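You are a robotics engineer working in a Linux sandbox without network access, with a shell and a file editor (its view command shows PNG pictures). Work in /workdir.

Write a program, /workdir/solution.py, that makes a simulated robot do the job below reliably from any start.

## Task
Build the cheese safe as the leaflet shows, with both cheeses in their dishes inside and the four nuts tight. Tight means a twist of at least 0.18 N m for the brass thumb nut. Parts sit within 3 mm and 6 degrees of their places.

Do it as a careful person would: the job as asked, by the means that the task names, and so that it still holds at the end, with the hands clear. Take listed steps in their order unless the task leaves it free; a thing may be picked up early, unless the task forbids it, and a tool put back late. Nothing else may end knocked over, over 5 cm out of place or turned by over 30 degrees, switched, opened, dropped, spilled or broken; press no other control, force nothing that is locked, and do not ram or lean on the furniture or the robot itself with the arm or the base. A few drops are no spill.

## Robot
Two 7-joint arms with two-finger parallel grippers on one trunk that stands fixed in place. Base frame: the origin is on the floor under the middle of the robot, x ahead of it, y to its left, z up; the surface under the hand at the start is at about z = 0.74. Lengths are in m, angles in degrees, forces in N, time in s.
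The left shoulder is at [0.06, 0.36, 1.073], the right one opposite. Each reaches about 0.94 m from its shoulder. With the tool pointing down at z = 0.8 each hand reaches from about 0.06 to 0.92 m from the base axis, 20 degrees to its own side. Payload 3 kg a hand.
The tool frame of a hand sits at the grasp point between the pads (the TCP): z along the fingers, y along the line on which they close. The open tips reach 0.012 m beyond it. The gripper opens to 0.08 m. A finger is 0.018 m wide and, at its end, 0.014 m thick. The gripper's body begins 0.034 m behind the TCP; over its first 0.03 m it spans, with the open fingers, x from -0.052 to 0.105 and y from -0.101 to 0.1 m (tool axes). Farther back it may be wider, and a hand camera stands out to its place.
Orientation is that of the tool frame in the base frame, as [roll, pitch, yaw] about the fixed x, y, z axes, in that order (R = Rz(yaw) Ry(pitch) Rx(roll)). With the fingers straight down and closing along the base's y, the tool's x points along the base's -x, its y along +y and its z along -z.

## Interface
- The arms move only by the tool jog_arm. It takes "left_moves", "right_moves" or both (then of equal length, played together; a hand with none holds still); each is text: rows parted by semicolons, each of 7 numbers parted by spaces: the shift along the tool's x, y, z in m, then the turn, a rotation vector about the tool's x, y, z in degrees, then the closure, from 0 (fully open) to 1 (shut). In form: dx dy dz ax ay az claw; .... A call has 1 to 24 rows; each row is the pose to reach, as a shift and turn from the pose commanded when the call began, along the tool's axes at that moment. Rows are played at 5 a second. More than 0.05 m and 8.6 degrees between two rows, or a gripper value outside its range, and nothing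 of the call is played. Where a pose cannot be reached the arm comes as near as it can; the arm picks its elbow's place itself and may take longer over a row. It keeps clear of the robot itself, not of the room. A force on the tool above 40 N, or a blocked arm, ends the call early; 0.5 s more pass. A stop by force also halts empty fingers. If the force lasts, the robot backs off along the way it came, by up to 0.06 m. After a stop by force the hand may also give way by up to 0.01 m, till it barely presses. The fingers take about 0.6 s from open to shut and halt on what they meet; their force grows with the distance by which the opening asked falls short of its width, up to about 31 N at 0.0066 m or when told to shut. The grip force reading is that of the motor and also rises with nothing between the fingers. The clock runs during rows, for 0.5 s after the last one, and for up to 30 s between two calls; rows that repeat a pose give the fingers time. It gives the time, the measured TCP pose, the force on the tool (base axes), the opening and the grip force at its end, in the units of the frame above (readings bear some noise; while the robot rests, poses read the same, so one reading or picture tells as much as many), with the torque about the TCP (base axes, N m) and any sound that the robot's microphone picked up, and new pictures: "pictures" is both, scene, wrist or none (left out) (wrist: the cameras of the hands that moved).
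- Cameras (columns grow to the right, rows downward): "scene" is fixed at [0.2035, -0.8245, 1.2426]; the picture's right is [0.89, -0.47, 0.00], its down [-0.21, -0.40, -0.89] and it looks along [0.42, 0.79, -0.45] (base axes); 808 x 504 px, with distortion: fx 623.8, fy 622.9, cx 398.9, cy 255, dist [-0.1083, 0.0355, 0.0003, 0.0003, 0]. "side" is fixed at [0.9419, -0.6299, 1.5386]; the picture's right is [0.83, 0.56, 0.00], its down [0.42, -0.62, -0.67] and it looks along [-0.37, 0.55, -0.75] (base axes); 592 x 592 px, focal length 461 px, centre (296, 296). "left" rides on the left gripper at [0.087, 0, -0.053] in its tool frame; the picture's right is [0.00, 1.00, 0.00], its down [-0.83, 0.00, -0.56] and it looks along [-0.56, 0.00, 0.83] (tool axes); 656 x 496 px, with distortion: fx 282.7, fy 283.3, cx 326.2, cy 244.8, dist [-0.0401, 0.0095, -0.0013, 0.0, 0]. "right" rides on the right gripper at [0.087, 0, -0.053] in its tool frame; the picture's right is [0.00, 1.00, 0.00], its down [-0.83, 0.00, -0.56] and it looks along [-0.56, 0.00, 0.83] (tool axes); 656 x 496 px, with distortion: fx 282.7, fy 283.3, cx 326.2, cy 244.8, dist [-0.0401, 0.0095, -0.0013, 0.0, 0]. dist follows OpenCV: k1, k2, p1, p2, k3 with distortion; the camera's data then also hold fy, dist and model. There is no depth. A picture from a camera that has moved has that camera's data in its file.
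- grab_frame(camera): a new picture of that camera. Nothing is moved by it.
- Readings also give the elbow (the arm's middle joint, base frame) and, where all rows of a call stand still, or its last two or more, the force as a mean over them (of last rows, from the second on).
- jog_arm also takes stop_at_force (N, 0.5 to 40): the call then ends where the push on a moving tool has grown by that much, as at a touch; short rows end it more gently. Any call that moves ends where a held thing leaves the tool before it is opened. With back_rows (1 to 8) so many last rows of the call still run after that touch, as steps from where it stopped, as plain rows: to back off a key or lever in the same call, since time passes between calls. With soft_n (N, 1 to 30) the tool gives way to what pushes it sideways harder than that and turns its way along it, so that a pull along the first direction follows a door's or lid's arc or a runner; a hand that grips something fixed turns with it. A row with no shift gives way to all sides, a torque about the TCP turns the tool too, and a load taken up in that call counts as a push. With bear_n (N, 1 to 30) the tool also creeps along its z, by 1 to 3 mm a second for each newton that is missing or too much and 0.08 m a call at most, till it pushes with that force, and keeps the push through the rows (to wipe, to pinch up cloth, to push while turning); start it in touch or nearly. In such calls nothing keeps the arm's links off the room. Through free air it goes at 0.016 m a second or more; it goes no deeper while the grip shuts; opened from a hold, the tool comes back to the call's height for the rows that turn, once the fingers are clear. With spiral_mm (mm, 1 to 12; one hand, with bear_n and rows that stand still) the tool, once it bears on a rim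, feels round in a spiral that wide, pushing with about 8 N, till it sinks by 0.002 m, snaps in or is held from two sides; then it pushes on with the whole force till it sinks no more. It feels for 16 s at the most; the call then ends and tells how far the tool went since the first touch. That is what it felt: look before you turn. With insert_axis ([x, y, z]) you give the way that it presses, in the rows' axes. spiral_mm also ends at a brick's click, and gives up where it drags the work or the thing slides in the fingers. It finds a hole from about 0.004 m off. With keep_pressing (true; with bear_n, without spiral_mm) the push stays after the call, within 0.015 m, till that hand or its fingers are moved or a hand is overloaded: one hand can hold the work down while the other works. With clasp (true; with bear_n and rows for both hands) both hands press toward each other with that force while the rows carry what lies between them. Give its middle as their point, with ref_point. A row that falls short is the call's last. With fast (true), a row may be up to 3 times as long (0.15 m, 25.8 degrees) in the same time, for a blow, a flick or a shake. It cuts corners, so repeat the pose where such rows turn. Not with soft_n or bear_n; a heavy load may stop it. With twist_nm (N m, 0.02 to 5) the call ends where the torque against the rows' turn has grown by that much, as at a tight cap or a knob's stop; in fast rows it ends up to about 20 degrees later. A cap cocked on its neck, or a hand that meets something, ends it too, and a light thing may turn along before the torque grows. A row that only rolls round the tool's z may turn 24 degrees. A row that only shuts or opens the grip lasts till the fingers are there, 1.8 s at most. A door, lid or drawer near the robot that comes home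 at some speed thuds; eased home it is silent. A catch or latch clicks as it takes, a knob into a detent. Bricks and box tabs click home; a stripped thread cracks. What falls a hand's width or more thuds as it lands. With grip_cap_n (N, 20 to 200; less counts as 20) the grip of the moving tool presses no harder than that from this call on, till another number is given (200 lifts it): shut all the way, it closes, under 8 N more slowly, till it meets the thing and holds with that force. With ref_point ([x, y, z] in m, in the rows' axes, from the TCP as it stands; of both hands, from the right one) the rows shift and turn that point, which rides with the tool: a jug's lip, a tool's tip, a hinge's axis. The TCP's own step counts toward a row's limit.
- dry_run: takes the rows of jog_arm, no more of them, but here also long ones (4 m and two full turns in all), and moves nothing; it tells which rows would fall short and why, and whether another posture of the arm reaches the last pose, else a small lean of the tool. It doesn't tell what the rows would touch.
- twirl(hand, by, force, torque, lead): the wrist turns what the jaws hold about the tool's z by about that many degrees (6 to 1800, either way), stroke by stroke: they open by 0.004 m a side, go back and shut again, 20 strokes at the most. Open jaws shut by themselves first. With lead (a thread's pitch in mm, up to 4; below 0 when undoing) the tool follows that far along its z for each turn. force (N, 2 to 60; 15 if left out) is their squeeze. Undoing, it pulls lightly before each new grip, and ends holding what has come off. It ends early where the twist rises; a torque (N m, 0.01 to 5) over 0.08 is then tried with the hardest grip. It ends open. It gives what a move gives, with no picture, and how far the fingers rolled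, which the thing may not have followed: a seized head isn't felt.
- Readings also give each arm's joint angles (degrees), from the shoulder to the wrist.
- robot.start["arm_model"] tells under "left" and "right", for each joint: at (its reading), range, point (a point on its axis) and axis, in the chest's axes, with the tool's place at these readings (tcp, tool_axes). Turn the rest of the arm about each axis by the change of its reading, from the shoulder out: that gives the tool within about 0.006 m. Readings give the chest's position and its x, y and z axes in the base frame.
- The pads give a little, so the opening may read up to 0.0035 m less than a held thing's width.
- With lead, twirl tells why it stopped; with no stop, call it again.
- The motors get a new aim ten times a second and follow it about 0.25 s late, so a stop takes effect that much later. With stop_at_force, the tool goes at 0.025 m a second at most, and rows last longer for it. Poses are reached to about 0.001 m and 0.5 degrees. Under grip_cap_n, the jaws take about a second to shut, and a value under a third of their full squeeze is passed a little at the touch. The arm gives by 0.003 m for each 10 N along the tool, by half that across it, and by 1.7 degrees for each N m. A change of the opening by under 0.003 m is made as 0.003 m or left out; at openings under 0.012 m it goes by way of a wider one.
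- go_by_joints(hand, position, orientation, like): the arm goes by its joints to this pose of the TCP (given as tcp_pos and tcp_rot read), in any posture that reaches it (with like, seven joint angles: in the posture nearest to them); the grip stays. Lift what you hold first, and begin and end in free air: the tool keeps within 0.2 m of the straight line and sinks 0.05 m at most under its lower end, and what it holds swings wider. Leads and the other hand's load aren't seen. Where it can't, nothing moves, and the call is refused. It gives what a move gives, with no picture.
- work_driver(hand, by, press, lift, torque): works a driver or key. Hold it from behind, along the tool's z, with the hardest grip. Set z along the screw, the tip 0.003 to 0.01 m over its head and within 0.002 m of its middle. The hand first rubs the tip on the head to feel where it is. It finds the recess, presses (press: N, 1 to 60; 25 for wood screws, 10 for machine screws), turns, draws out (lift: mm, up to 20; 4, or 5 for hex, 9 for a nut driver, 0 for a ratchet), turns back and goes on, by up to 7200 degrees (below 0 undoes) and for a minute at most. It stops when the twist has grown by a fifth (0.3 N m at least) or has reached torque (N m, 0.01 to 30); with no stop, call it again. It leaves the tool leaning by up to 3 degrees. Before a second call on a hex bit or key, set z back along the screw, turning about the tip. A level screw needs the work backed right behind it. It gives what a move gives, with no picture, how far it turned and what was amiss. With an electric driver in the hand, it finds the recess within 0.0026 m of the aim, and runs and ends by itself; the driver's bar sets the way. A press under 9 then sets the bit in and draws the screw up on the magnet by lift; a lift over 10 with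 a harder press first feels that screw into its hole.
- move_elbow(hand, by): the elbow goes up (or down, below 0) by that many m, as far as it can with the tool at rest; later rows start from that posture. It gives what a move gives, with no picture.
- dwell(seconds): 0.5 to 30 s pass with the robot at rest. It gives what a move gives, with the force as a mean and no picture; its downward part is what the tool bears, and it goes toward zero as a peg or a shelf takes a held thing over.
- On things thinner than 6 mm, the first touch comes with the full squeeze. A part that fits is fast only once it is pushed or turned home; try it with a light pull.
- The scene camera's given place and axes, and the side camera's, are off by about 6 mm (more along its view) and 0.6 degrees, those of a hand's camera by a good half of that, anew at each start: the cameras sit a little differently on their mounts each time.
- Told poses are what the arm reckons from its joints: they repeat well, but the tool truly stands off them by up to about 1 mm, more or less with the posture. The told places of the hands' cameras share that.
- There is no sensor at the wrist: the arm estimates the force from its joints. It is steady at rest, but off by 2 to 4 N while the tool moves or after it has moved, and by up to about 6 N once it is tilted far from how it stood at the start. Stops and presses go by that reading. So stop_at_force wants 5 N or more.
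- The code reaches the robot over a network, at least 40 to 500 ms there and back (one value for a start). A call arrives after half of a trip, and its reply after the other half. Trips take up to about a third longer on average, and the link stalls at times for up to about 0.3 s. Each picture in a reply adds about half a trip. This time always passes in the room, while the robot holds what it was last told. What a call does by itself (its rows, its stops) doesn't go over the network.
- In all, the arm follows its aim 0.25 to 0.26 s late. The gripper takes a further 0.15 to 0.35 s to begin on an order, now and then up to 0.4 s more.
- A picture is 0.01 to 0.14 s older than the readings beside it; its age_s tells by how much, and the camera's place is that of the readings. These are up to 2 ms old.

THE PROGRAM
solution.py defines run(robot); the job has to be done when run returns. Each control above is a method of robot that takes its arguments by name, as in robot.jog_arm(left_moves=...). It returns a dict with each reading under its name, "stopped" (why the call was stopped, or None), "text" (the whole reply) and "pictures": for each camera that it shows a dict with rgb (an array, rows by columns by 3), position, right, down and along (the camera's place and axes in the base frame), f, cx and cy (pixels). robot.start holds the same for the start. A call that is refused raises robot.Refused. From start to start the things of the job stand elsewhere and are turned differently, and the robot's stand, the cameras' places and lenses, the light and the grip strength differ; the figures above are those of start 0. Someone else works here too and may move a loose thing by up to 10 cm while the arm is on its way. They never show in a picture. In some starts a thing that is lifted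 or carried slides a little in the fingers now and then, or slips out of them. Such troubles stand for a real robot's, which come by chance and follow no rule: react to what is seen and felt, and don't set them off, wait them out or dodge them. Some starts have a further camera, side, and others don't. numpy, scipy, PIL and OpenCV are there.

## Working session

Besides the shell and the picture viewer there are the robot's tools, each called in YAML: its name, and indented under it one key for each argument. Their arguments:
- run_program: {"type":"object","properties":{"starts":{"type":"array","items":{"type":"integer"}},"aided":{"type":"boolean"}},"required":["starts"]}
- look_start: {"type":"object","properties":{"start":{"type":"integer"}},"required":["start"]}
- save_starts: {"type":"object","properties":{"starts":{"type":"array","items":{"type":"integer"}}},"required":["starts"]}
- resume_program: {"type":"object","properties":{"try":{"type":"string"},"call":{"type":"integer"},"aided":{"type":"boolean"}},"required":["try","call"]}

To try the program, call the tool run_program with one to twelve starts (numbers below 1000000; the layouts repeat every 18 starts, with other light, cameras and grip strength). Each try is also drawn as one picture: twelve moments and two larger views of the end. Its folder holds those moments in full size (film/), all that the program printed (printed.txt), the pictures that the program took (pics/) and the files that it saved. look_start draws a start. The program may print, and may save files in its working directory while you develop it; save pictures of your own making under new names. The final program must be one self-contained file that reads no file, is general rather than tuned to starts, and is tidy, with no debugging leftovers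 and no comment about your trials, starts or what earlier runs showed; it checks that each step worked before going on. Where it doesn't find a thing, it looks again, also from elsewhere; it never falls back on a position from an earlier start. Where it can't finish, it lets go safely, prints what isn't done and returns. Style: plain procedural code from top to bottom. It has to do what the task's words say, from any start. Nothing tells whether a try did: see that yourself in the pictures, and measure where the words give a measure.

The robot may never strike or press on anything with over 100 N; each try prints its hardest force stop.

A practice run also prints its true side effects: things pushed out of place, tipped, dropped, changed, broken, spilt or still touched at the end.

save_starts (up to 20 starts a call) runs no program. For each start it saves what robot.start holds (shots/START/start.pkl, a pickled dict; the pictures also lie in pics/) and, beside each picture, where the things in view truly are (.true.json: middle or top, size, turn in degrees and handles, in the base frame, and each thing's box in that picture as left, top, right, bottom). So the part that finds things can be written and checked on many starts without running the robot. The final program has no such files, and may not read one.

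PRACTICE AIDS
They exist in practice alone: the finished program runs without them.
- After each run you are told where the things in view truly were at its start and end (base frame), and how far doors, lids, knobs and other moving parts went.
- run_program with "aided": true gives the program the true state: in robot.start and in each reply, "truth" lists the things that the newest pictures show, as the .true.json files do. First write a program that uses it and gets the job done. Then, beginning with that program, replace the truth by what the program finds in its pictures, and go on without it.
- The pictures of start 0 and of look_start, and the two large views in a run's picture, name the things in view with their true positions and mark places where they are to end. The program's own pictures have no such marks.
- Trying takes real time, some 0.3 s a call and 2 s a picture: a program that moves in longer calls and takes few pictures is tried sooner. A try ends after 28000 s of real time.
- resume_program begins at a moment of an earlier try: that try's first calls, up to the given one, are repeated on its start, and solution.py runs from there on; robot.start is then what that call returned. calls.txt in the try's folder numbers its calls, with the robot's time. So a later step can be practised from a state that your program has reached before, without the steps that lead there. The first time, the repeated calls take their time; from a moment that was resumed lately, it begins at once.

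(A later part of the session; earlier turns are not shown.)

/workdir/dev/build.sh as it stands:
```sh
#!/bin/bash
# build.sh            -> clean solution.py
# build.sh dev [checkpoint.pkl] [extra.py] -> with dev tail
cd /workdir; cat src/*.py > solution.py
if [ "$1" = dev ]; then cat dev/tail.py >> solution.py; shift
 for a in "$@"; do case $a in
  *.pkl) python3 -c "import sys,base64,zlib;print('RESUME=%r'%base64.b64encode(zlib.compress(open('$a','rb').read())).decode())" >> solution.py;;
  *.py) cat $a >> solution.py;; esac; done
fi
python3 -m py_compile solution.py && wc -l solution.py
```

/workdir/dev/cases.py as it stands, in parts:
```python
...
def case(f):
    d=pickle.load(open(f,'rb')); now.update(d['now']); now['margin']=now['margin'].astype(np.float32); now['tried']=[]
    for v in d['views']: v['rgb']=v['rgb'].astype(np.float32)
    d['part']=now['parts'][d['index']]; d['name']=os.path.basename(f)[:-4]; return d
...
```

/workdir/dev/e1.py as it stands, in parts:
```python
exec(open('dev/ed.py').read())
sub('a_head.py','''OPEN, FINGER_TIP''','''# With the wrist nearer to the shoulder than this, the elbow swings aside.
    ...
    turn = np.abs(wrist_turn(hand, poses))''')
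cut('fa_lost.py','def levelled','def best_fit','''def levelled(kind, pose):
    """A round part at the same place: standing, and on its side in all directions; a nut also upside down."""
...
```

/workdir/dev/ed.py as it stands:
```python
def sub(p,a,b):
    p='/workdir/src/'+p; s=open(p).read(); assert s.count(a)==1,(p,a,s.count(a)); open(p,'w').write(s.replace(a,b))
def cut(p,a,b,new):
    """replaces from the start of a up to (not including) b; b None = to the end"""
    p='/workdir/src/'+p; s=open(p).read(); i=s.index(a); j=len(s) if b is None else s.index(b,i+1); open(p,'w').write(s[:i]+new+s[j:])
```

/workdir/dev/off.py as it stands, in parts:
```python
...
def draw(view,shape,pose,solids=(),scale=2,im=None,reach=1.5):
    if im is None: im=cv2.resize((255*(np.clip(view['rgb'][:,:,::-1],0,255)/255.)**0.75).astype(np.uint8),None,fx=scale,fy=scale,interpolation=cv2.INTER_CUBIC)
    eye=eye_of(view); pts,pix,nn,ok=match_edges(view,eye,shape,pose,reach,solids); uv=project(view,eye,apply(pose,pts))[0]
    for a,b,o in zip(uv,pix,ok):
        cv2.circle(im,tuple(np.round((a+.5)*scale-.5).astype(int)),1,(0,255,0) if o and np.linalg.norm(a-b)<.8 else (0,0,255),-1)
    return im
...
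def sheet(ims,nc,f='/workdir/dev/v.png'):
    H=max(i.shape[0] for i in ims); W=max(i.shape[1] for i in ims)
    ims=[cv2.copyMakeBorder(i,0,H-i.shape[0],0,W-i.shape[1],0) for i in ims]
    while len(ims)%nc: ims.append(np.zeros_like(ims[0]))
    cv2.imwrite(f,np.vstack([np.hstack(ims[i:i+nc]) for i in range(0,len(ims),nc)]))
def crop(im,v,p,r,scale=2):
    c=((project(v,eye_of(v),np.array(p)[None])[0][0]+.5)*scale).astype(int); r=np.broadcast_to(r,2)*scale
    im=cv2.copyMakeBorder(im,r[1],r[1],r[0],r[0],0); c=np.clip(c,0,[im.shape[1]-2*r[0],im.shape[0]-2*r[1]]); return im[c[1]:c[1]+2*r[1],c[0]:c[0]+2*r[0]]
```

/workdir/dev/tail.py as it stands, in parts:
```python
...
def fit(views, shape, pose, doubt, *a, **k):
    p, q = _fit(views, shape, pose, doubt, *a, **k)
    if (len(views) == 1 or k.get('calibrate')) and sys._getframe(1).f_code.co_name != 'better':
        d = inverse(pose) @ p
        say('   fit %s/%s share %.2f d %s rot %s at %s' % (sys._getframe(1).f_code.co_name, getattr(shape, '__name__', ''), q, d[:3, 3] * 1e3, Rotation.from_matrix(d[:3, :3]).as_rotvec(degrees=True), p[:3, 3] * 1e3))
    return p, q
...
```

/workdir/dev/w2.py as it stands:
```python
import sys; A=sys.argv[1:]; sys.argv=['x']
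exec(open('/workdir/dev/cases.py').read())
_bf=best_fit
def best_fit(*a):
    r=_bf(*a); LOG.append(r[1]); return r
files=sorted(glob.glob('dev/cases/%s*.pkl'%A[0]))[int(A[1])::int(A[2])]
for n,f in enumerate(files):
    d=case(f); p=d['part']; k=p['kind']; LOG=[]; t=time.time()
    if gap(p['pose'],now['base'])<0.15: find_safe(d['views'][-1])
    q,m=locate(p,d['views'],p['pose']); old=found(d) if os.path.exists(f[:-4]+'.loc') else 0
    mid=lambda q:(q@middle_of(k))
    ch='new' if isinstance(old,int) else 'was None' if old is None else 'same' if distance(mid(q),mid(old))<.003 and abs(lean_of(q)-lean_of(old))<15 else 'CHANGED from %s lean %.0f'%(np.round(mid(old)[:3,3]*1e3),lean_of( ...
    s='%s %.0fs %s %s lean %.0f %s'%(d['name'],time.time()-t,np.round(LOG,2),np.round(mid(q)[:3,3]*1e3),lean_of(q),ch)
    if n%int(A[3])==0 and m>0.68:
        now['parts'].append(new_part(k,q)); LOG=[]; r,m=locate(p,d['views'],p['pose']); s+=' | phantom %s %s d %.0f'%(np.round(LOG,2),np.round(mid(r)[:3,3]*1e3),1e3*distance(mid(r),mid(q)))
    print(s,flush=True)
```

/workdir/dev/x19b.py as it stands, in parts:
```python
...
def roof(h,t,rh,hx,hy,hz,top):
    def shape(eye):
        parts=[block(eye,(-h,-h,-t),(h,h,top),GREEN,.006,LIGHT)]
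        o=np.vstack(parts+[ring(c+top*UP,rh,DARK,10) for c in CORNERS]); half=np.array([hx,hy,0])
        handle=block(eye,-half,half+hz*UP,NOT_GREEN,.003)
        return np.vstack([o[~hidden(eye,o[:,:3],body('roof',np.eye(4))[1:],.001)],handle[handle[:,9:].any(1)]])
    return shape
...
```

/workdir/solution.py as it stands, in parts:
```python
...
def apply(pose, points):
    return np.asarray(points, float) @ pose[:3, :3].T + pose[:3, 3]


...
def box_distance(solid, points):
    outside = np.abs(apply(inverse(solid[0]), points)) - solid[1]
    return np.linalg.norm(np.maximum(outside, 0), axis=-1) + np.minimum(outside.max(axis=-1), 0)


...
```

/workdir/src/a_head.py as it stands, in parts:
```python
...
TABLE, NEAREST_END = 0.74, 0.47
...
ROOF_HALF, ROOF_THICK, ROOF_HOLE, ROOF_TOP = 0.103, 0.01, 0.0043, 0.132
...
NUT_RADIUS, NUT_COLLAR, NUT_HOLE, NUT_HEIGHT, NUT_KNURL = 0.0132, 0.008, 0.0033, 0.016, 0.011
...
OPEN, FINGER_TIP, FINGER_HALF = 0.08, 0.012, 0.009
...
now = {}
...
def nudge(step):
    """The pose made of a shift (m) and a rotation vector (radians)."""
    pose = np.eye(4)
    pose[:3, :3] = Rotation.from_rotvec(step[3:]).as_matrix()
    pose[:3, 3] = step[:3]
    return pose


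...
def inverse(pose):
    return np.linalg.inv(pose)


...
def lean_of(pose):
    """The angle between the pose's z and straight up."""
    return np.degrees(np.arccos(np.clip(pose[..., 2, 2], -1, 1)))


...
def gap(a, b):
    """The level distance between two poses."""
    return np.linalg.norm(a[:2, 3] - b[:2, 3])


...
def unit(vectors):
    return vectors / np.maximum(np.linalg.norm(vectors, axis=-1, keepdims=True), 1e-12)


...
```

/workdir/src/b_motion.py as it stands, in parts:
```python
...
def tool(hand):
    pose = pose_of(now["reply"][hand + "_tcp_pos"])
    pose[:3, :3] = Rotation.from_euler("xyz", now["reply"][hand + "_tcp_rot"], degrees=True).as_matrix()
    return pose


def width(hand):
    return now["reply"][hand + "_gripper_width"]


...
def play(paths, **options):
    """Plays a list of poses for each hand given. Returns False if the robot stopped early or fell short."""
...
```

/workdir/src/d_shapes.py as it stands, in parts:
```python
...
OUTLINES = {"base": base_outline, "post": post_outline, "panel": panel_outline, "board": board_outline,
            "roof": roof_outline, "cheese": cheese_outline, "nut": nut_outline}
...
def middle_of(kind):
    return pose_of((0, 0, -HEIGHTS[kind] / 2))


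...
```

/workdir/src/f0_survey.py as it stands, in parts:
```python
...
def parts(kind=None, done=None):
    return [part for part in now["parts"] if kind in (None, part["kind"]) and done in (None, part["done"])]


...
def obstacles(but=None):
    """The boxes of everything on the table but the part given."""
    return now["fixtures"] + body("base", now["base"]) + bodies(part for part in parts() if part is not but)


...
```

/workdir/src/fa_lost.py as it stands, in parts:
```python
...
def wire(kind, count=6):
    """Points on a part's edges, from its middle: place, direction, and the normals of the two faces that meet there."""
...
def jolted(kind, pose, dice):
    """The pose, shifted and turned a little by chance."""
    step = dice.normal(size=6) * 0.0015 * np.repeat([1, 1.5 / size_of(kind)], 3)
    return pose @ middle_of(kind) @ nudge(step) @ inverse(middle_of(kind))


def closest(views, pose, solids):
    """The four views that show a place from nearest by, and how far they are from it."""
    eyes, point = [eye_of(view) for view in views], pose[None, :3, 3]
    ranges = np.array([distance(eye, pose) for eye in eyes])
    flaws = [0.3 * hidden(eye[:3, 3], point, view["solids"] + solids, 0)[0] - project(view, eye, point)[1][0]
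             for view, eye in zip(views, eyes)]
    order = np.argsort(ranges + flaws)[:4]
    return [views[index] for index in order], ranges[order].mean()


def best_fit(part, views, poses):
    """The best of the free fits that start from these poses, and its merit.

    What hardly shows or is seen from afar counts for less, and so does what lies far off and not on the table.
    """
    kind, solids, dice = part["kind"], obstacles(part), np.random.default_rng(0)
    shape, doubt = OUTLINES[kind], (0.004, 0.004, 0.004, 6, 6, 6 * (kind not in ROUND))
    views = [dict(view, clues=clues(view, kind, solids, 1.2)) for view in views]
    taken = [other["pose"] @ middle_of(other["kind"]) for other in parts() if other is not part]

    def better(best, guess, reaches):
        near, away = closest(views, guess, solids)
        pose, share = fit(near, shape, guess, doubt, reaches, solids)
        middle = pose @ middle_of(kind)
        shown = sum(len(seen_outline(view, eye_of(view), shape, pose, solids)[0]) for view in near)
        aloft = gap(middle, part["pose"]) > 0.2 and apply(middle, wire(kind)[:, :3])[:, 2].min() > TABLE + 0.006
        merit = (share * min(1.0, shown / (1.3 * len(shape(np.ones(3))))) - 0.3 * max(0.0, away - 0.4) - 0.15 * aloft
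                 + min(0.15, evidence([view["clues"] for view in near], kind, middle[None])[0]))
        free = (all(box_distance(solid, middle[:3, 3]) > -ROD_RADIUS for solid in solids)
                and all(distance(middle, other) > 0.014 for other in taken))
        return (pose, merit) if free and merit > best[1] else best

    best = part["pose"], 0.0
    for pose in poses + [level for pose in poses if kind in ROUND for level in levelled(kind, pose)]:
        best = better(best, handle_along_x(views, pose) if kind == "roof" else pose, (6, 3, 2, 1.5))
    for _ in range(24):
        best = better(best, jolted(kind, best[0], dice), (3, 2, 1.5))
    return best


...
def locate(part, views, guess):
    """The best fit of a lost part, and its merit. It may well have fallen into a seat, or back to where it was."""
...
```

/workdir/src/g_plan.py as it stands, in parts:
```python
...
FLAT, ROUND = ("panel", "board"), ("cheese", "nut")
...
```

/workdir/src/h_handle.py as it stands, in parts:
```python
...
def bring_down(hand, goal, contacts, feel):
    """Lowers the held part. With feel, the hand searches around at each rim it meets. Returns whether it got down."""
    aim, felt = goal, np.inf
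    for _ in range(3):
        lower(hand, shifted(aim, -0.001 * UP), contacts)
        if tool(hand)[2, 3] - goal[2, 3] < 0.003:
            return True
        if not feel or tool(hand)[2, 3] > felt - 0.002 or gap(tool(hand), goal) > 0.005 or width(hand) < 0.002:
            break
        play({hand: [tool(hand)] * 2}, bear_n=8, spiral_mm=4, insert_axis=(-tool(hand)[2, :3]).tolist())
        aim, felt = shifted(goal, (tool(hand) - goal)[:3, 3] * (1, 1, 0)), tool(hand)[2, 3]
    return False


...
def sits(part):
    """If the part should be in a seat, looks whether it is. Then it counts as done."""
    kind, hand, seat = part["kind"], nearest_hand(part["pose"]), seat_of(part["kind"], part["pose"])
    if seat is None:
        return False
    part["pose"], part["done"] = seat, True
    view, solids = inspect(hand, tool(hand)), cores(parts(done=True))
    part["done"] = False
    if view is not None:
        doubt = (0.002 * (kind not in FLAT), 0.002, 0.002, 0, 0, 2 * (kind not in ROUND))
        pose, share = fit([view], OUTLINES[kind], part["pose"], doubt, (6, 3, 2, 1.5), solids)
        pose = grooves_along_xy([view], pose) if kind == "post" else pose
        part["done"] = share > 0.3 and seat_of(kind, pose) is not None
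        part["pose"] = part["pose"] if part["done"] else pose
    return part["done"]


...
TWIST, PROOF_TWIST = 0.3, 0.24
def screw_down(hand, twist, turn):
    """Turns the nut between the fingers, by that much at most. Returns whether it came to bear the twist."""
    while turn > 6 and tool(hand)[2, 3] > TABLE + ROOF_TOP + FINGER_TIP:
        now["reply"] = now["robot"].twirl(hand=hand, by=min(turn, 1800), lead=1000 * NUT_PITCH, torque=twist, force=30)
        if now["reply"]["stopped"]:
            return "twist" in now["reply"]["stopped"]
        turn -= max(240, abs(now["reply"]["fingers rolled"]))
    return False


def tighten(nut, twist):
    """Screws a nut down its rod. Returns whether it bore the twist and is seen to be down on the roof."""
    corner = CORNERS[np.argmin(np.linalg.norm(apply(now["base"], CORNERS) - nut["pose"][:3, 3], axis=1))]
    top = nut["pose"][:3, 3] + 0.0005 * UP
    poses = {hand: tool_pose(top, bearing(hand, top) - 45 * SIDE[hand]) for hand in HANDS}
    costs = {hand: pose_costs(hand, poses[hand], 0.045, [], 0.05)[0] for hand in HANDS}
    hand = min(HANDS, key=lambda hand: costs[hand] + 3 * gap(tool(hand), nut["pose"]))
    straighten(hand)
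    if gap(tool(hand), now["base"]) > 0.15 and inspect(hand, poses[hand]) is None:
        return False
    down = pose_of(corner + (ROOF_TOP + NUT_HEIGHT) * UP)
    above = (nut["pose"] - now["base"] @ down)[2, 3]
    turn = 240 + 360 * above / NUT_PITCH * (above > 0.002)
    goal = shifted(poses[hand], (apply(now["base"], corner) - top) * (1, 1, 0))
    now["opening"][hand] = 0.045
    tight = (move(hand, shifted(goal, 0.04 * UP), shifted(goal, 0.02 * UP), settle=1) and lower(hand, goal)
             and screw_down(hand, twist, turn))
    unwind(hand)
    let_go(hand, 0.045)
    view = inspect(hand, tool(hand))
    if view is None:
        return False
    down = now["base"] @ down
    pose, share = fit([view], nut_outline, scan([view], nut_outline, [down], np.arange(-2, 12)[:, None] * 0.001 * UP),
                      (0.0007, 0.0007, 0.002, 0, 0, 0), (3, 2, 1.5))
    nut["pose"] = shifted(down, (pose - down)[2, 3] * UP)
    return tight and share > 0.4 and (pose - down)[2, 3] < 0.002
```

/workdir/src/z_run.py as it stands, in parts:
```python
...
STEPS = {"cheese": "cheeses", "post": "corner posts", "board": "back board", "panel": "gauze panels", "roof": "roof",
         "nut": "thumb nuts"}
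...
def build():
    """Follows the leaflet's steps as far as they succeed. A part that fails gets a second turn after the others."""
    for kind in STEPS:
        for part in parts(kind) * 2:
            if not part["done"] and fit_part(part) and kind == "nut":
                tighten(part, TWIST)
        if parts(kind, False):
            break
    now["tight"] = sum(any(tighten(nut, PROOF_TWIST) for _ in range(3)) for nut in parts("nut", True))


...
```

```bash
cd /workdir && grep -E "^(3[89][0-9]|400|42[4-9]|43[0-3]) " runs/046_start804/track.txt | cut -c1-190; sed -n '/^\[\(2[0-9]\|[345][0-9]\|6[0-9]\|7[0-9]\)\]/p' runs/046_start810/log.txt | cut -c1-200 | grep -v "  fit "
```

```text
380 still_holding l t=1234.0 p [434.3 188.8 902.3] rot [-180.   -10.8   84.9] w 24.6 F [-2.5 -0.6  2.1] elbow [ 113  325 1393] q [  6  -4  21 151 -14  38 -56]
381 move l t=1235.5 p [434.1 189.4 939.2] rot [-180.   -10.8   84.9] w 24.6 F [-1.8  0.1 -2.5] elbow [  81  328 1397] q [  7  -9  20 150 -10  43 -60]
382 move l t=1237.1 p [503.8  75.2 999.6] rot [179.6 -11.3  84.6] w 24.6 F [-2.   1.4 -1.6] elbow [ 151  307 1382] q [ 11   4  25 124 -14  59 -52]
384 move l t=1239.5 p [433.5 196.2 920.8] rot [-179.7   -7.4   85. ] w 24.6 F [-1.   1.  -0.8] elbow [  91  329 1397] q [  7  -8  19 152  -7  38 -64]
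385 lower l t=1241.6 p [434.4 195.9 903.1] rot [179.8  -7.3  84.6] w 24.6 F [-1.9  0.9  1.1] elbow [ 107  328 1395] q [  6  -5  19 153  -9  35 -62]
386 bring_down l t=1255.0 p [430.3 204.3 888. ] rot [180.   -6.7  85.1] w 24.6 F [-2.8 -1.4  2.1] elbow [ 115  328 1393] q [  6  -4  18 154 -10  32 -62]
387 lower l t=1256.0 p [430.1 204.4 897.6] rot [179.8  -7.5  84.7] w 24.6 F [-2.1  0.2 -3.3] elbow [ 106  329 1395] q [  6  -5  18 154 -10  34 -62]
388 set_fingers l t=1257.7 p [430.1 204.4 897.6] rot [179.8  -7.5  84.7] w 51.5 F [-2.1  0.2 -2.7] elbow [ 106  329 1395] q [  6  -5  18 154 -10  34 -62]
389 move l t=1258.9 p [430.1 202.2 927.9] rot [179.8  -7.5  84.7] w 51.5 F [-2.9  0.1 -1.8] elbow [  79  332 1398] q [  8 -10  18 153  -6  39 -65]
390 move l t=1260.5 p [ 508.9  117.9 1009.7] rot [-179.8    0.    84.8] w 79.6 F [-3.5  1.7 -0.9] elbow [ 121  323 1392] q [ 10  -2  18 131   1  52 -68]
392 move l t=1262.7 p [430.1 185.2 914.4] rot [-179.8    0.1  109.6] w 44.5 F [-1.3  0.2  0.7] elbow [  92  330 1397] q [  8  -8  18 154   5  34 -48]
393 lower l t=1264.3 p [430.4 184.5 894.2] rot [179.5  -0.1 109.5] w 44.5 F [-2.3 -0.4  1.3] elbow [ 111  327 1394] q [  8  -4  18 154   2  29 -46]
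394 tighten l t=1327.8 p [430.4 184.9 895.3] rot [-179.9   -0.8  -30.6] w 12.1 F [-1.8 -1.6 -0.4] elbow [ 112  334 1394] q [  22   -4    3  155    1   29 -186]
395 tighten l t=1387.9 p [429.7 185.4 895.3] rot [-179.9   -0.9  -30.7] w 12.1 F [-1.3  0.1 -0.3] elbow [ 111  335 1395] q [  23   -5    2  155    0   29 -186]
396 tighten l t=1446.8 p [429.4 185.3 896.6] rot [178.8  -0.5  49. ] w 12.1 F [-1.  -0.1 -1.5] elbow [ 108  334 1395] q [  19   -5    6  155    1   28 -106]
397 set_fingers l t=1448.5 p [429.4 185.3 896.2] rot [178.8  -0.5  49. ] w 44.9 F [-1.8 -0.7 -1.6] elbow [ 109  333 1395] q [  19   -5    6  155    1   28 -106]
398 move l t=1449.7 p [429.5 185.3 926.2] rot [178.8  -0.5  49. ] w 44.9 F [-1.7 -0.2 -1.8] elbow [  83  343 1398] q [  20  -10    6  155    2   34 -107]
399 move l t=1451.3 p [ 517.8  112.4 1009.7] rot [179.9   0.   49. ] w 80.0 F [-2.1 -0.3 -1.6] elbow [ 130  322 1390] q [  20    0    8  129    0   52 -103]
424 tighten l t=1584.8 p [428.9 185.4 893.6] rot [179.7  -0.5 -30.5] w 12.1 F [-1.3  0.5 -0.9] elbow [ 112  334 1394] q [  22   -4    3  155    1   29 -186]
425 tighten l t=1645.0 p [429.2 185.2 893.6] rot [179.5  -0.8 -30.6] w 12.1 F [-2.3  1.  -0.3] elbow [ 112  334 1394] q [  23   -4    2  155    2   28 -187]
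426 tighten l t=1693.0 p [428.9 185.2 894. ] rot [178.9   1.2  68.7] w 12.1 F [-2.4 -1.  -2.4] elbow [ 110  333 1395] q [ 18  -5   7 155   4  28 -89]
427 set_fingers l t=1694.6 p [428.9 185.2 894. ] rot [178.9   1.2  68.7] w 45.2 F [-2.4 -0.9 -2.5] elbow [ 110  333 1395] q [ 18  -5   7 155   4  28 -89]
428 move l t=1695.6 p [428.5 185.3 923.8] rot [178.9   1.2  68.7] w 45.2 F [-2.7  1.2 -1.7] elbow [  84  341 1398] q [ 18 -10   7 155   4  34 -89]
429 move l t=1697.2 p [ 511.7  116.9 1010.1] rot [180.    0.3  68.8] w 80.0 F [-2.8  0.9 -1.8] elbow [ 124  324 1391] q [ 19  -2   9 130   1  52 -84]
431 move l t=1699.8 p [428.6 186.5 918.7] rot [179.6  -0.1 109.7] w 44.9 F [-1.7  0.1  1.5] elbow [  89  337 1398] q [ 16  -8  10 154   2  34 -46]
432 lower l t=1701.5 p [430.1 185.6 898.6] rot [-179.7    0.   109.7] w 44.9 F [-3.8  0.5  0.2] elbow [ 108  332 1395] q [ 16  -5  10 154   2  31 -47]
433 tighten l t=1705.1 p [429.3 185.2 899. ] rot [-179.7    0.   109.6] w 0.0 F [-2.1 -0.1 -1.4] elbow [ 107  332 1395] q [ 16  -5  10 154   2  31 -47]
[26] CHECKPOINT arrange t=51
[26] slide [-140.    0.    0.]
[28] STRAIGHTEN right [   2.   35.   43.   79.  -23.   76. -108.] [  32.   28.    2.   79.   -1.   73. -120.]
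[40] CHECKPOINT set_aside nut t=115
[40] EVENT ease nut lean 0 -> 0 cost 7.6
[40]   plan nut left 330 28 (0, 5) 7.6 tool tilt 28 -> 28 target [740. 450. 756.] lean 0
[42] STRAIGHTEN left [-27.   2.  65. 118.  -1.  61.  43.] [ 22.   1.  16. 118.   0.  61.  42.]
[44] EVENT find_again nut [847.7  21.  756. ]
[44] CHECKPOINT find_again t=126
[51]   best_fit 0.93
[51] EVENT   -> True [925.3  59.6 748.9] lean 0 []
[51] EVENT ease nut lean 0 None
[51] EVENT set_aside nut FAILED
[51] CHECKPOINT set_aside nut t=144
[51] EVENT ease nut lean 0 -> 0 cost 6.0
[51]   plan nut right 30 21 (0, 3) 6.0 tool tilt 21 -> 21 target [ 740. -430.  756.] lean 0
[60] set_down nut
[68]   set_down True [-3.4 -3.9 28.8]
[68] CHECKPOINT fit_part cheese t=193
[68]   plan cheese right 75 0 (0, 0) 1.0 tool tilt 0 -> 0 target [514.1 -10.8 802. ] lean 0
[79]   insert cheese True [ 0.7 -0.  -0. ] [-0.5 -0.5  0.6]
```

```bash
cd /workdir && export OMP_NUM_THREADS=1 && for k in nut cheese post panel board roof; do echo $k $(grep -h "fit sits/${k}_outline" runs/04[456]_*/log.txt | awk '{print $5}' | sort -n | head -12 | tr '\n' ' ') n=$(grep -h "fit sits/${k}_outline" runs/04[456]_*/log.txt | wc -l); done; echo tighten $(grep -h "fit tighten/nut" runs/04[456]_*/log.txt | awk '{print $5}' | sort -n | head -12 | tr '\n' ' '); grep -h "went since" runs/04[3456]_*/log.txt | cut -c1-120; grep -h -- "-> True" runs/046_*/events.txt | cut -c1-70; grep -c "insert nut False" runs/04[456]_*/events.txt | awk -F: '{s[substr($1,6,3)]+=$2} END{for(k in s) print k,s[k]}'; python3 dev/cases.py mk 046; cut -c1-150 runs/046_start809/events.txt
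```

```text
nut 0.40 0.64 0.68 0.69 0.69 0.70 0.71 0.71 0.71 0.71 0.71 0.71 n=135
cheese 0.37 0.37 0.43 0.45 0.47 0.47 0.48 0.49 0.49 0.49 0.49 0.49 n=68
post 0.59 0.61 0.70 0.70 0.70 0.70 0.70 0.73 0.73 0.74 0.74 0.74 n=136
panel 0.51 0.56 0.58 0.59 0.60 0.61 0.61 0.61 0.62 0.62 0.62 0.62 n=102
board 0.65 0.66 0.72 0.74 0.74 0.74 0.74 0.75 0.75 0.75 0.75 0.75 n=34
roof 0.76 0.82 0.82 0.83 0.83 0.84 0.84 0.85 0.85 0.85 0.85 0.85 n=34
tighten 0.21 0.23 0.29 0.34 0.52 0.54 0.55 0.58 0.58 0.58 0.60 0.60
[322] jog_arm ['the right tool went since the first touch: [0.0005, -0.0006, -0.0002]']
[281] jog_arm ['the right tool went since the first touch: [-0.0011, -0.003, -0.0029]']
[303] jog_arm ['the right tool went since the first touch: [-0.0009, 0.0035, -0.0252]']
[317] jog_arm ['the right tool went since the first touch: [-0.0001, -0.0007, -0.0082]']
[285] jog_arm ['the left tool went since the first touch: [-0.0013, -0.0023, -0.0093]']
[386] jog_arm ['the left tool went since the first touch: [-0.0042, 0.0083, -0.0152]']
[296] jog_arm ['the right tool went since the first touch: [-0.0005, 0.0017, -0.0091]']
[124]   -> True [323.6 230.9 751.6] lean 90 []
[148]   -> True [ 481.5 -190.7  751.1] lean 90 []
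[206]   -> True [442.6 408.1 801.5] lean 0 []
[39]   -> True [386.2 142.1 757.4] lean 1 []
[39]   -> True [532.3 -17.8 759. ] lean 1 []
[315]   -> True [ 456.2 -183.4  746.5] lean 0 []
[351]   -> True [816.7 185.9 747.3] lean 2 []
[368]   -> True [815.9 185.9 746.8] lean 8 []
[233]   -> True [605.2  -5.2 875.9] lean 26 []
[49]   -> True [783.2  62.4 746.4] lean 11 []
[190]   -> True [821.9 194.8 797. ] lean 1 []
[47]   -> True [ 494.7 -154.1  758.9] lean 1 []
[180]   -> True [561.2 230.  801.4] lean 0 []
[198]   -> True [599.   88.2 767.8] lean 73 []
[223]   -> True [360.5  90.1 750.9] lean 90 []
[263]   -> True [398.6  96.8 789.3] lean 0 []
[353]   -> True [739.1 230.  798.9] lean 6 []
[364]   -> True [739.  229.6 797.6] lean 6 []
[376]   -> True [738.4 229.  798.4] lean 6 []
[388]   -> True [738.6 229.1 798.3] lean 6 []
[415]   -> True [750.4 224.5 798.2] lean 0 []
[445]   -> True [ 680.5 -295.   744.3] lean 0 []
[51]   -> True [925.3  59.6 748.9] lean 0 []
[96]   -> True [880.4 331.1 758.9] lean 0 []
044 7
045 6
046 12
[26] ease cheese lean 0 -> 0 cost 2.0
[35] SLIP cheese 2.8s [array([ 493.8, -154.5,  799.2])]
[38] grasp failed cheese
[38] find_again cheese [ 494.2 -154.2  778. ]
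[47]   -> True [ 494.7 -154.1  758.9] lean 1 []
[47] ease cheese lean 1 -> 0 cost 2.1
[75] ease nut lean 0 -> 0 cost 8.5
[170] SLIP post 1.7s [array([562.3, 230. , 877.5])]
[173] grasp failed post
[173] find_again post [562.1 230.1 852. ]
[180]   -> True [561.2 230.  801.4] lean 0 []
[188] SLIP post 5.7s [array([ 550.2,   80.8, 1020.4])]
[191] find_again post [ 550.4   80.9 1025.4]
[198]   -> True [599.   88.2 767.8] lean 73 []
[198] ease post lean 73 -> 90 cost 9.3
[216] find_again post [362.5  40.  752.3]
[223]   -> True [360.5  90.1 750.9] lean 90 []
[223] ease post lean 90 -> 0 cost 10.8
[253] SLIP post 5.0s [array([ 438.8,   56.6, 1020.6])]
[256] find_again post [ 438.8   56.5 1025.5]
[263]   -> True [398.6  96.8 789.3] lean 0 []
[343] SLIP panel 2.9s [array([743.1, 229.7, 947.2])]
[346] grasp failed panel
[346] find_again panel [743.3 229.3 845. ]
[353]   -> True [739.1 230.  798.9] lean 6 []
[353] ease panel lean 6 None
[353] drag panel ('left', 'tilt 0', array([ 60.9, 140. ]))
[357] find_again panel [735.3 231.3 845.2]
[364]   -> True [739.  229.6 797.6] lean 6 []
[364] ease panel lean 6 None
[364] drag panel ('left', 'tilt 0', array([ 61. , 140.4]))
[369] find_again panel [735.6 232.2 843.9]
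[376]   -> True [738.4 229.  798.4] lean 6 []
[376] ease panel lean 6 None
[376] drag panel ('left', 'tilt 0', array([ 61.6, 141. ]))
[381] find_again panel [734.7 230.4 844.6]
[388]   -> True [738.6 229.1 798.3] lean 6 []
[388] ease panel lean 6 None
[388] fit_part panel FAILED
[408] find_again panel [734.3 230.8 844.6]
[415]   -> True [750.4 224.5 798.2] lean 0 []
[438] find_again roof [ 718.7 -331.   749. ]
[445]   -> True [ 680.5 -295.   744.3] lean 0 []
```

```bash
cd /workdir && export OMP_NUM_THREADS=1 && cat > /tmp/e.py <<'EOF'
exec(open('dev/ed.py').read())
sub('fa_lost.py','def closest(','''def squared(kind, pose):
    """The pose, turned about the part's middle till it lies level."""
    up = pose[2, :3]
    shares = np.r_[[np.hypot(*up[:2])] * 2, abs(up[2])] if kind in ROUND else np.abs(up)
    axis = np.cross(unit(up * (shares == shares.max())), up)
    step = np.r_[0, 0, 0, unit(axis) * np.arcsin(np.linalg.norm(axis))]
    return pose @ middle_of(kind) @ nudge(step) @ inverse(middle_of(kind))


def closest(''')
sub('fa_lost.py','''    What hardly shows or is seen from afar counts for less, and so does what lies far off and not on the table.
''','''    What hardly shows or is seen from afar counts for less, and so does what lies far off and not on the table.
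    The part is taken to lie level if that fits nearly as well.
''')
sub('fa_lost.py','''    kind, solids, dice = part["kind"], obstacles(part), np.random.default_rng(0)
    shape, doubt = OUTLINES[kind], (0.004, 0.004, 0.004, 6, 6, 6 * (kind not in ROUND))
''','''    kind, shape, solids, dice = part["kind"], OUTLINES[part["kind"]], obstacles(part), np.random.default_rng(0)
''')
sub('fa_lost.py','''    def better(best, guess, reaches):
        near, away = closest(views, guess, solids)
        pose, share = fit(near, shape, guess, doubt, reaches, solids)
''','''    def better(best, guess, reaches=(3, 2, 1.5), turn=6):
        near, away = closest(views, guess, solids)
        pose, share = fit(near, shape, guess, (0.004,) * 3 + (turn, turn, turn * (kind not in ROUND)), reaches, solids)
''')
sub('fa_lost.py','''        best = better(best, jolted(kind, best[0], dice), (3, 2, 1.5))
    return best
''','''        best = better(best, jolted(kind, best[0], dice))
    return better((best[0], best[1] - 0.08), squared(kind, best[0]), turn=0)[0], best[1]
''')
sub('h_handle.py','''        if not feel or tool(hand)[2, 3] > felt - 0.002 or gap(tool(hand), goal) > 0.005 or width(hand) < 0.002:
            break
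        play({hand: [tool(hand)] * 2}, bear_n=8, spiral_mm=4, insert_axis=(-tool(hand)[2, :3]).tolist())
''','''        if not feel or tool(hand)[2, 3] > felt - 0.002 or width(hand) < 0.002:
            break
        play({hand: [tool(hand)] * 2}, bear_n=8, spiral_mm=4, insert_axis=(-tool(hand)[2, :3]).tolist())
        if gap(tool(hand), goal) > 0.005 or tool(hand)[2, 3] < goal[2, 3] - 0.005:
            break
''')
sub('h_handle.py','part["done"] = share > 0.3 and seat_of','part["done"] = share > (0.5 if kind == "nut" else 0.3) and seat_of')
sub('h_handle.py','''    while turn > 6 and tool(hand)[2, 3] > TABLE + ROOF_TOP + FINGER_TIP:
''','''    while turn > 6 and tool(hand)[2, 3] > TABLE + ROOF_TOP + FINGER_TIP and width(hand) > 2 * NUT_COLLAR:
''')
sub('h_handle.py','''            return "twist" in now["reply"]["stopped"]
''','''            return "twist" in now["reply"]["stopped"] and width(hand) > 2 * NUT_COLLAR
''')
sub('h_handle.py','''    """Screws a nut down its rod. Returns whether it bore the twist and is seen to be down on the roof."""
''','''    """Screws a nut down its rod. Returns whether it bore the twist and is seen to be down on the roof.

    A nut that neither bears the twist nor shows on its rod counts as lost.
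    """
''')
sub('h_handle.py','''    return tight and share > 0.4 and (pose - down)[2, 3] < 0.002
''','''    if not tight and share < 0.42:
        nut["done"], nut["lost"] = False, True
    return tight and share > 0.42 and (pose - down)[2, 3] < 0.0035
''')
sub('z_run.py','''    """Follows the leaflet's steps as far as they succeed. A part that fails gets a second turn after the others."""
    for kind in STEPS:
        for part in parts(kind) * 2:
''','''    """Follows the leaflet's steps as far as they succeed. A part that fails gets further turns after the others."""
    for kind in STEPS:
        for part in parts(kind) * 3:
''')
sub('z_run.py','''    now["tight"] = sum(any(tighten(nut, PROOF_TWIST) for _ in range(3)) for nut in parts("nut", True))
''','''    now["tight"] = sum(any(nut["done"] and tighten(nut, PROOF_TWIST) for _ in range(3)) for nut in parts("nut"))
''')
EOF
python3 /tmp/e.py; grep -h " tighten " runs/046_*/track.txt | awk '{for(i=1;i<=NF;i++) if($i=="w") print $(i+1)}' | sort -n | uniq -c | awk '{printf "%s×%s ",$2,$1}'; echo; ls dev/cases | grep -E "_80[0-9]_|_81[01]_" | tr '\n' ' '
(for c in nut_804_361 nut_807_043 nut_215_047 panel_809_346 nut_200_299 nut_115_201 panel_511_335; do python3 dev/w2.py $c 0 1 1000 | cut -d'|' -f1; done > dev/l1.txt 2>&1 &);  sed -i 's/if n%int(A\[3\])==0 and/if int(A[3])<1000 and n%int(A[3])==0 and/' dev/w2.py; for c in cheese_213_062 nut_804_344 nut_708_558 post_809_191 panel_806 nut_505_178 board_215_278 post_809_216; do python3 dev/w2.py $c 0 1 1000; done; sleep 20; cat dev/l1.txt
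```

```text
0.0×2 12.1×6 38.3×1 38.5×24 38.6×51 38.7×4 38.9×4 39.0×1 39.1×2 39.4×1 39.6×10 39.7×2 39.8×2 39.9×1 40.3×3 40.4×1 40.5×2 40.6×16 40.7×22 40.8×1 40.9×4 41.0×1 41.1×6 41.2×7 41.3×5 41.4×9 41.5×1 41.6×4 41.7×1 41.9×1 
board_807_183.pkl cheese_801_032.pkl cheese_802_030.pkl cheese_809_038.pkl cheese_811_089.pkl nut_804_308.pkl nut_804_344.pkl nut_804_361.pkl nut_807_043.pkl nut_810_044.pkl panel_806_224.pkl panel_809_346.pkl panel_809_357.pkl panel_809_369.pkl panel_809_381.pkl panel_809_408.pkl post_800_110.pkl post_800_141.pkl post_800_199.pkl post_809_173.pkl post_809_191.pkl post_809_216.pkl post_809_256.pkl roof_809_438.pkl cheese_213_062 10s [0.9] [509.  32. 788.] lean 12 same
nut_804_344 11s [0.99] [817. 186. 747.] lean 0 new
nut_708_558 11s [0.9] [ 522. -149.  750.] lean 0 new
post_809_191 26s [0.   1.01] [599.  88. 768.] lean 72 new
panel_806_224 36s [0.   0.92] [605.  -5. 876.] lean 26 new
nut_505_178 12s [1.06] [ 604. -390.  746.] lean 0 same
board_215_278 36s [0.81 0.63] [836. 191. 797.] lean 6 same
post_809_216 3s [1.1] [361.  90. 751.] lean 90 new
nut_804_361 12s [0.97] [816. 187. 746.] lean 0 new
nut_807_043 11s [1.11] [783.  62. 746.] lean 11 new
nut_215_047 12s [0.96] [ 587. -163.  887.] lean 16 same
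panel_809_346 4s [1.] [739. 230. 799.] lean 6 new
nut_200_299 11s [1.04] [ 732. -156.  748.] lean 0 same
nut_115_201 11s [1.03] [568. -35. 747.] lean 0 same
panel_511_335 5s [1.09] [650. 359. 799.] lean 6 same
```

```bash
cd /workdir && export OMP_NUM_THREADS=1 && cat > dev/w4.py <<'EOF'
import sys; A=sys.argv[1:]; sys.argv=['x']
exec(open('/workdir/dev/cases.py').read())
d=case('dev/cases/%s.pkl'%A[0]); p=d['part']; k=kind=p['kind']; views=d['views']; M=middle_of(k)
q,m=locate(p,views,p['pose']); s=squared(k,q); r,sh=fit(views,OUTLINES[k],s,(.004,.004,.004,0,0,0),(3,2,1.5),obstacles(p))
print(m,lean_of(q),(q@M)[:3,3],sh,(r@M)[:3,3],fit(views,OUTLINES[k],q,(.004,.004,.004,0,0,0),(3,2,1.5),obstacles(p))[1])
sheet([crop(draw(v,OUTLINES[k],x,obstacles(p),scale=6),v,q[:3,3],30,6) for x in (q,r) for v in views],3)
EOF
python3 dev/w4.py nut_807_043
```

```text
1.1141255605381166 11.499592914580555 [0.7832 0.0624 0.7464] 0.8509803921568627 [0.7846 0.0634 0.7465] 0.963963963963964
```

View /workdir/dev/v.png

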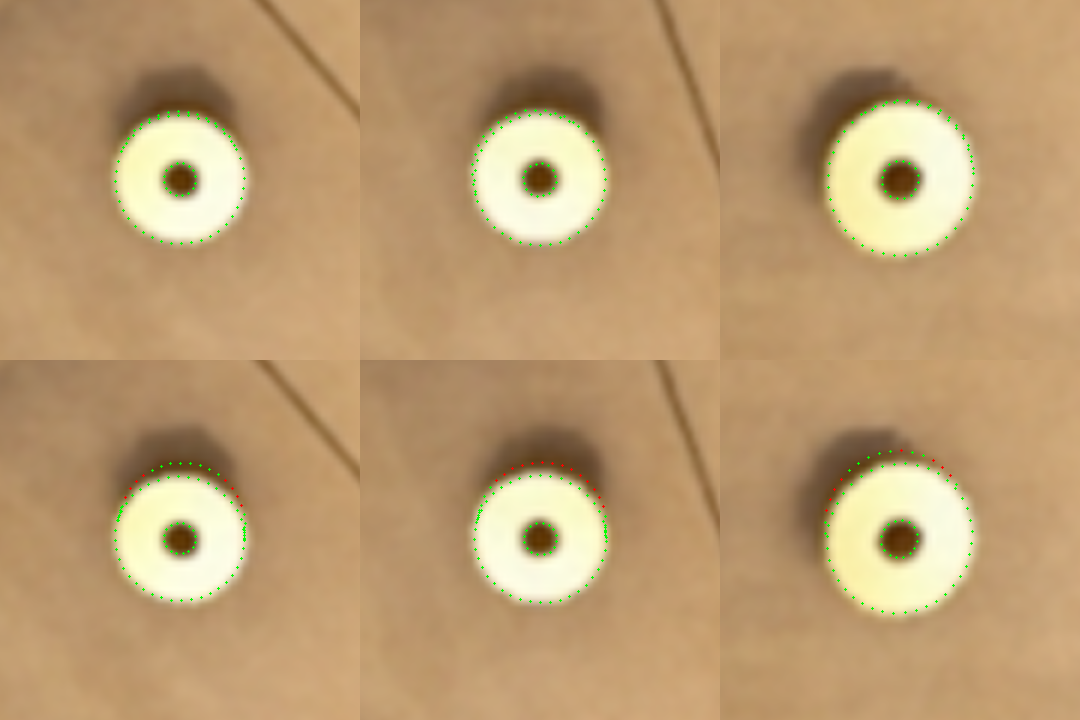

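```bash
cd /workdir && export OMP_NUM_THREADS=1 && cat > /tmp/e.py <<'EOF'
exec(open('dev/ed.py').read())
sub('fa_lost.py','''    The part is taken to lie level if that fits nearly as well.
''','''    The part is taken to lie level if that fits nearly as well, the more so with nothing near that it could lean on.
''')
sub('fa_lost.py','''    return better((best[0], best[1] - 0.08), squared(kind, best[0]), turn=0)[0], best[1]
''','''    pose, merit = best
    propped = any(box_distance(solid, apply(pose @ middle_of(kind), wire(kind)[:, :3])).min() < 0.005 for solid in solids)
    return better((pose, merit - (0.08 if propped else 0.25)), squared(kind, pose), turn=0)[0], merit
''')
sub('fa_lost.py','''    pose, merit = best
    propped = any(box_distance(solid, apply(pose @ middle_of(kind), wire(kind)[:, :3])).min() < 0.005 for solid in solids)
''','''    pose, merit = best
    rim = apply(pose @ middle_of(kind), wire(kind)[:, :3])
    propped = any(box_distance(solid, rim).min() < 0.005 for solid in solids)
''')
EOF
python3 /tmp/e.py; (for c in nut_807_043 nut_505_126 panel_405_268 board_115_167 post_206_135; do python3 dev/w2.py $c 0 1 1000; done > dev/l1.txt 2>&1 &); for c in board_210_169 board_512_383 nut_708_397 panel_514_483 cheese_206_063; do python3 dev/w2.py $c 0 1 1000; done; sleep 5; cat dev/l1.txt; sed -n '/^def tighten/,$p' src/h_handle.py; dev/build.sh; awk 'length>120' solution.py; python3 -m pyflakes solution.py 2>&1 | head
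```

```text
board_210_169 35s [0.27 0.99] [632. 265. 761.] lean 69 same
board_512_383 39s [0.26 0.84] [780. 200. 761.] lean 66 same
nut_708_397 55s [0.75 0.44] [ 582. -130.  753.] lean 90 new
panel_514_483 36s [0.   1.01] [662. 176. 758.] lean 76 same
cheese_206_063 12s [0.92] [568. 165. 759.] lean 0 same
nut_807_043 16s [1.11] [785.  63. 747.] lean 0 new
nut_505_126 53s [0.73 0.74] [ 388. -390.  752.] lean 90 same
panel_405_268 35s [0.02 0.89] [777. 353. 773.] lean 90 same
board_115_167 34s [0.32 1.01] [783.  59. 741.] lean 90 same
post_206_135 28s [0.   0.97] [353. 136. 771.] lean 115 same
def tighten(nut, twist):
    """Screws a nut down its rod. Returns whether it bore the twist and is seen to be down on the roof.

    A nut that neither bears the twist nor shows on its rod counts as lost.
    """
    corner = CORNERS[np.argmin(np.linalg.norm(apply(now["base"], CORNERS) - nut["pose"][:3, 3], axis=1))]
    top = nut["pose"][:3, 3] + 0.0005 * UP
    poses = {hand: tool_pose(top, bearing(hand, top) - 45 * SIDE[hand]) for hand in HANDS}
    costs = {hand: pose_costs(hand, poses[hand], 0.045, [], 0.05)[0] for hand in HANDS}
    hand = min(HANDS, key=lambda hand: costs[hand] + 3 * gap(tool(hand), nut["pose"]))
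    straighten(hand)
    if gap(tool(hand), now["base"]) > 0.15 and inspect(hand, poses[hand]) is None:
        return False
    down = pose_of(corner + (ROOF_TOP + NUT_HEIGHT) * UP)
    above = (nut["pose"] - now["base"] @ down)[2, 3]
    turn = 240 + 360 * above / NUT_PITCH * (above > 0.002)
    goal = shifted(poses[hand], (apply(now["base"], corner) - top) * (1, 1, 0))
    now["opening"][hand] = 0.045
    tight = (move(hand, shifted(goal, 0.04 * UP), shifted(goal, 0.02 * UP), settle=1) and lower(hand, goal)
             and screw_down(hand, twist, turn))
    unwind(hand)
    let_go(hand, 0.045)
    view = inspect(hand, tool(hand))
    if view is None:
        return False
    down = now["base"] @ down
    pose, share = fit([view], nut_outline, scan([view], nut_outline, [down], np.arange(-2, 12)[:, None] * 0.001 * UP),
                      (0.0007, 0.0007, 0.002, 0, 0, 0), (3, 2, 1.5))
    nut["pose"] = shifted(down, (pose - down)[2, 3] * UP)
    if not tight and share < 0.42:
        nut["done"], nut["lost"] = False, True
    return tight and share > 0.42 and (pose - down)[2, 3] < 0.0035

2146 solution.py
python3.13: No module named pyflakes
```

```bash
cd /workdir && python3 - <<'EOF'
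import ast,re
s=open('solution.py').read(); t=ast.parse(s)
names=set()
for n in t.body:
    if isinstance(n,ast.FunctionDef): names.add(n.name)
    if isinstance(n,ast.Assign):
        for x in ast.walk(n.targets[0]):
            if isinstance(x,ast.Name): names.add(x.id)
print([n for n in names if len(re.findall(r'\b%s\b'%n,s))<2])
for n in t.body:
    if isinstance(n,ast.FunctionDef):
        st={x.id for x in ast.walk(n) if isinstance(x,ast.Name) and isinstance(x.ctx,ast.Store)}|{a.arg for a in n.args.args}
        ld={x.id for x in ast.walk(n) if isinstance(x,ast.Name) and isinstance(x.ctx,ast.Load)}
        if st-ld-{'_'}: print(n.name,st-ld-{'_'})
EOF
cp solution.py /workdir/clean_candidate_a.txt; dev/build.sh dev; rm -rf runs/03[0-9]_*/v*.pkl; df -h /workdir | tail -1
```

```text
[]
fingers_outline {'eye'}
2262 solution.py
/dev/vda        252G   20G   62G  25% /
```

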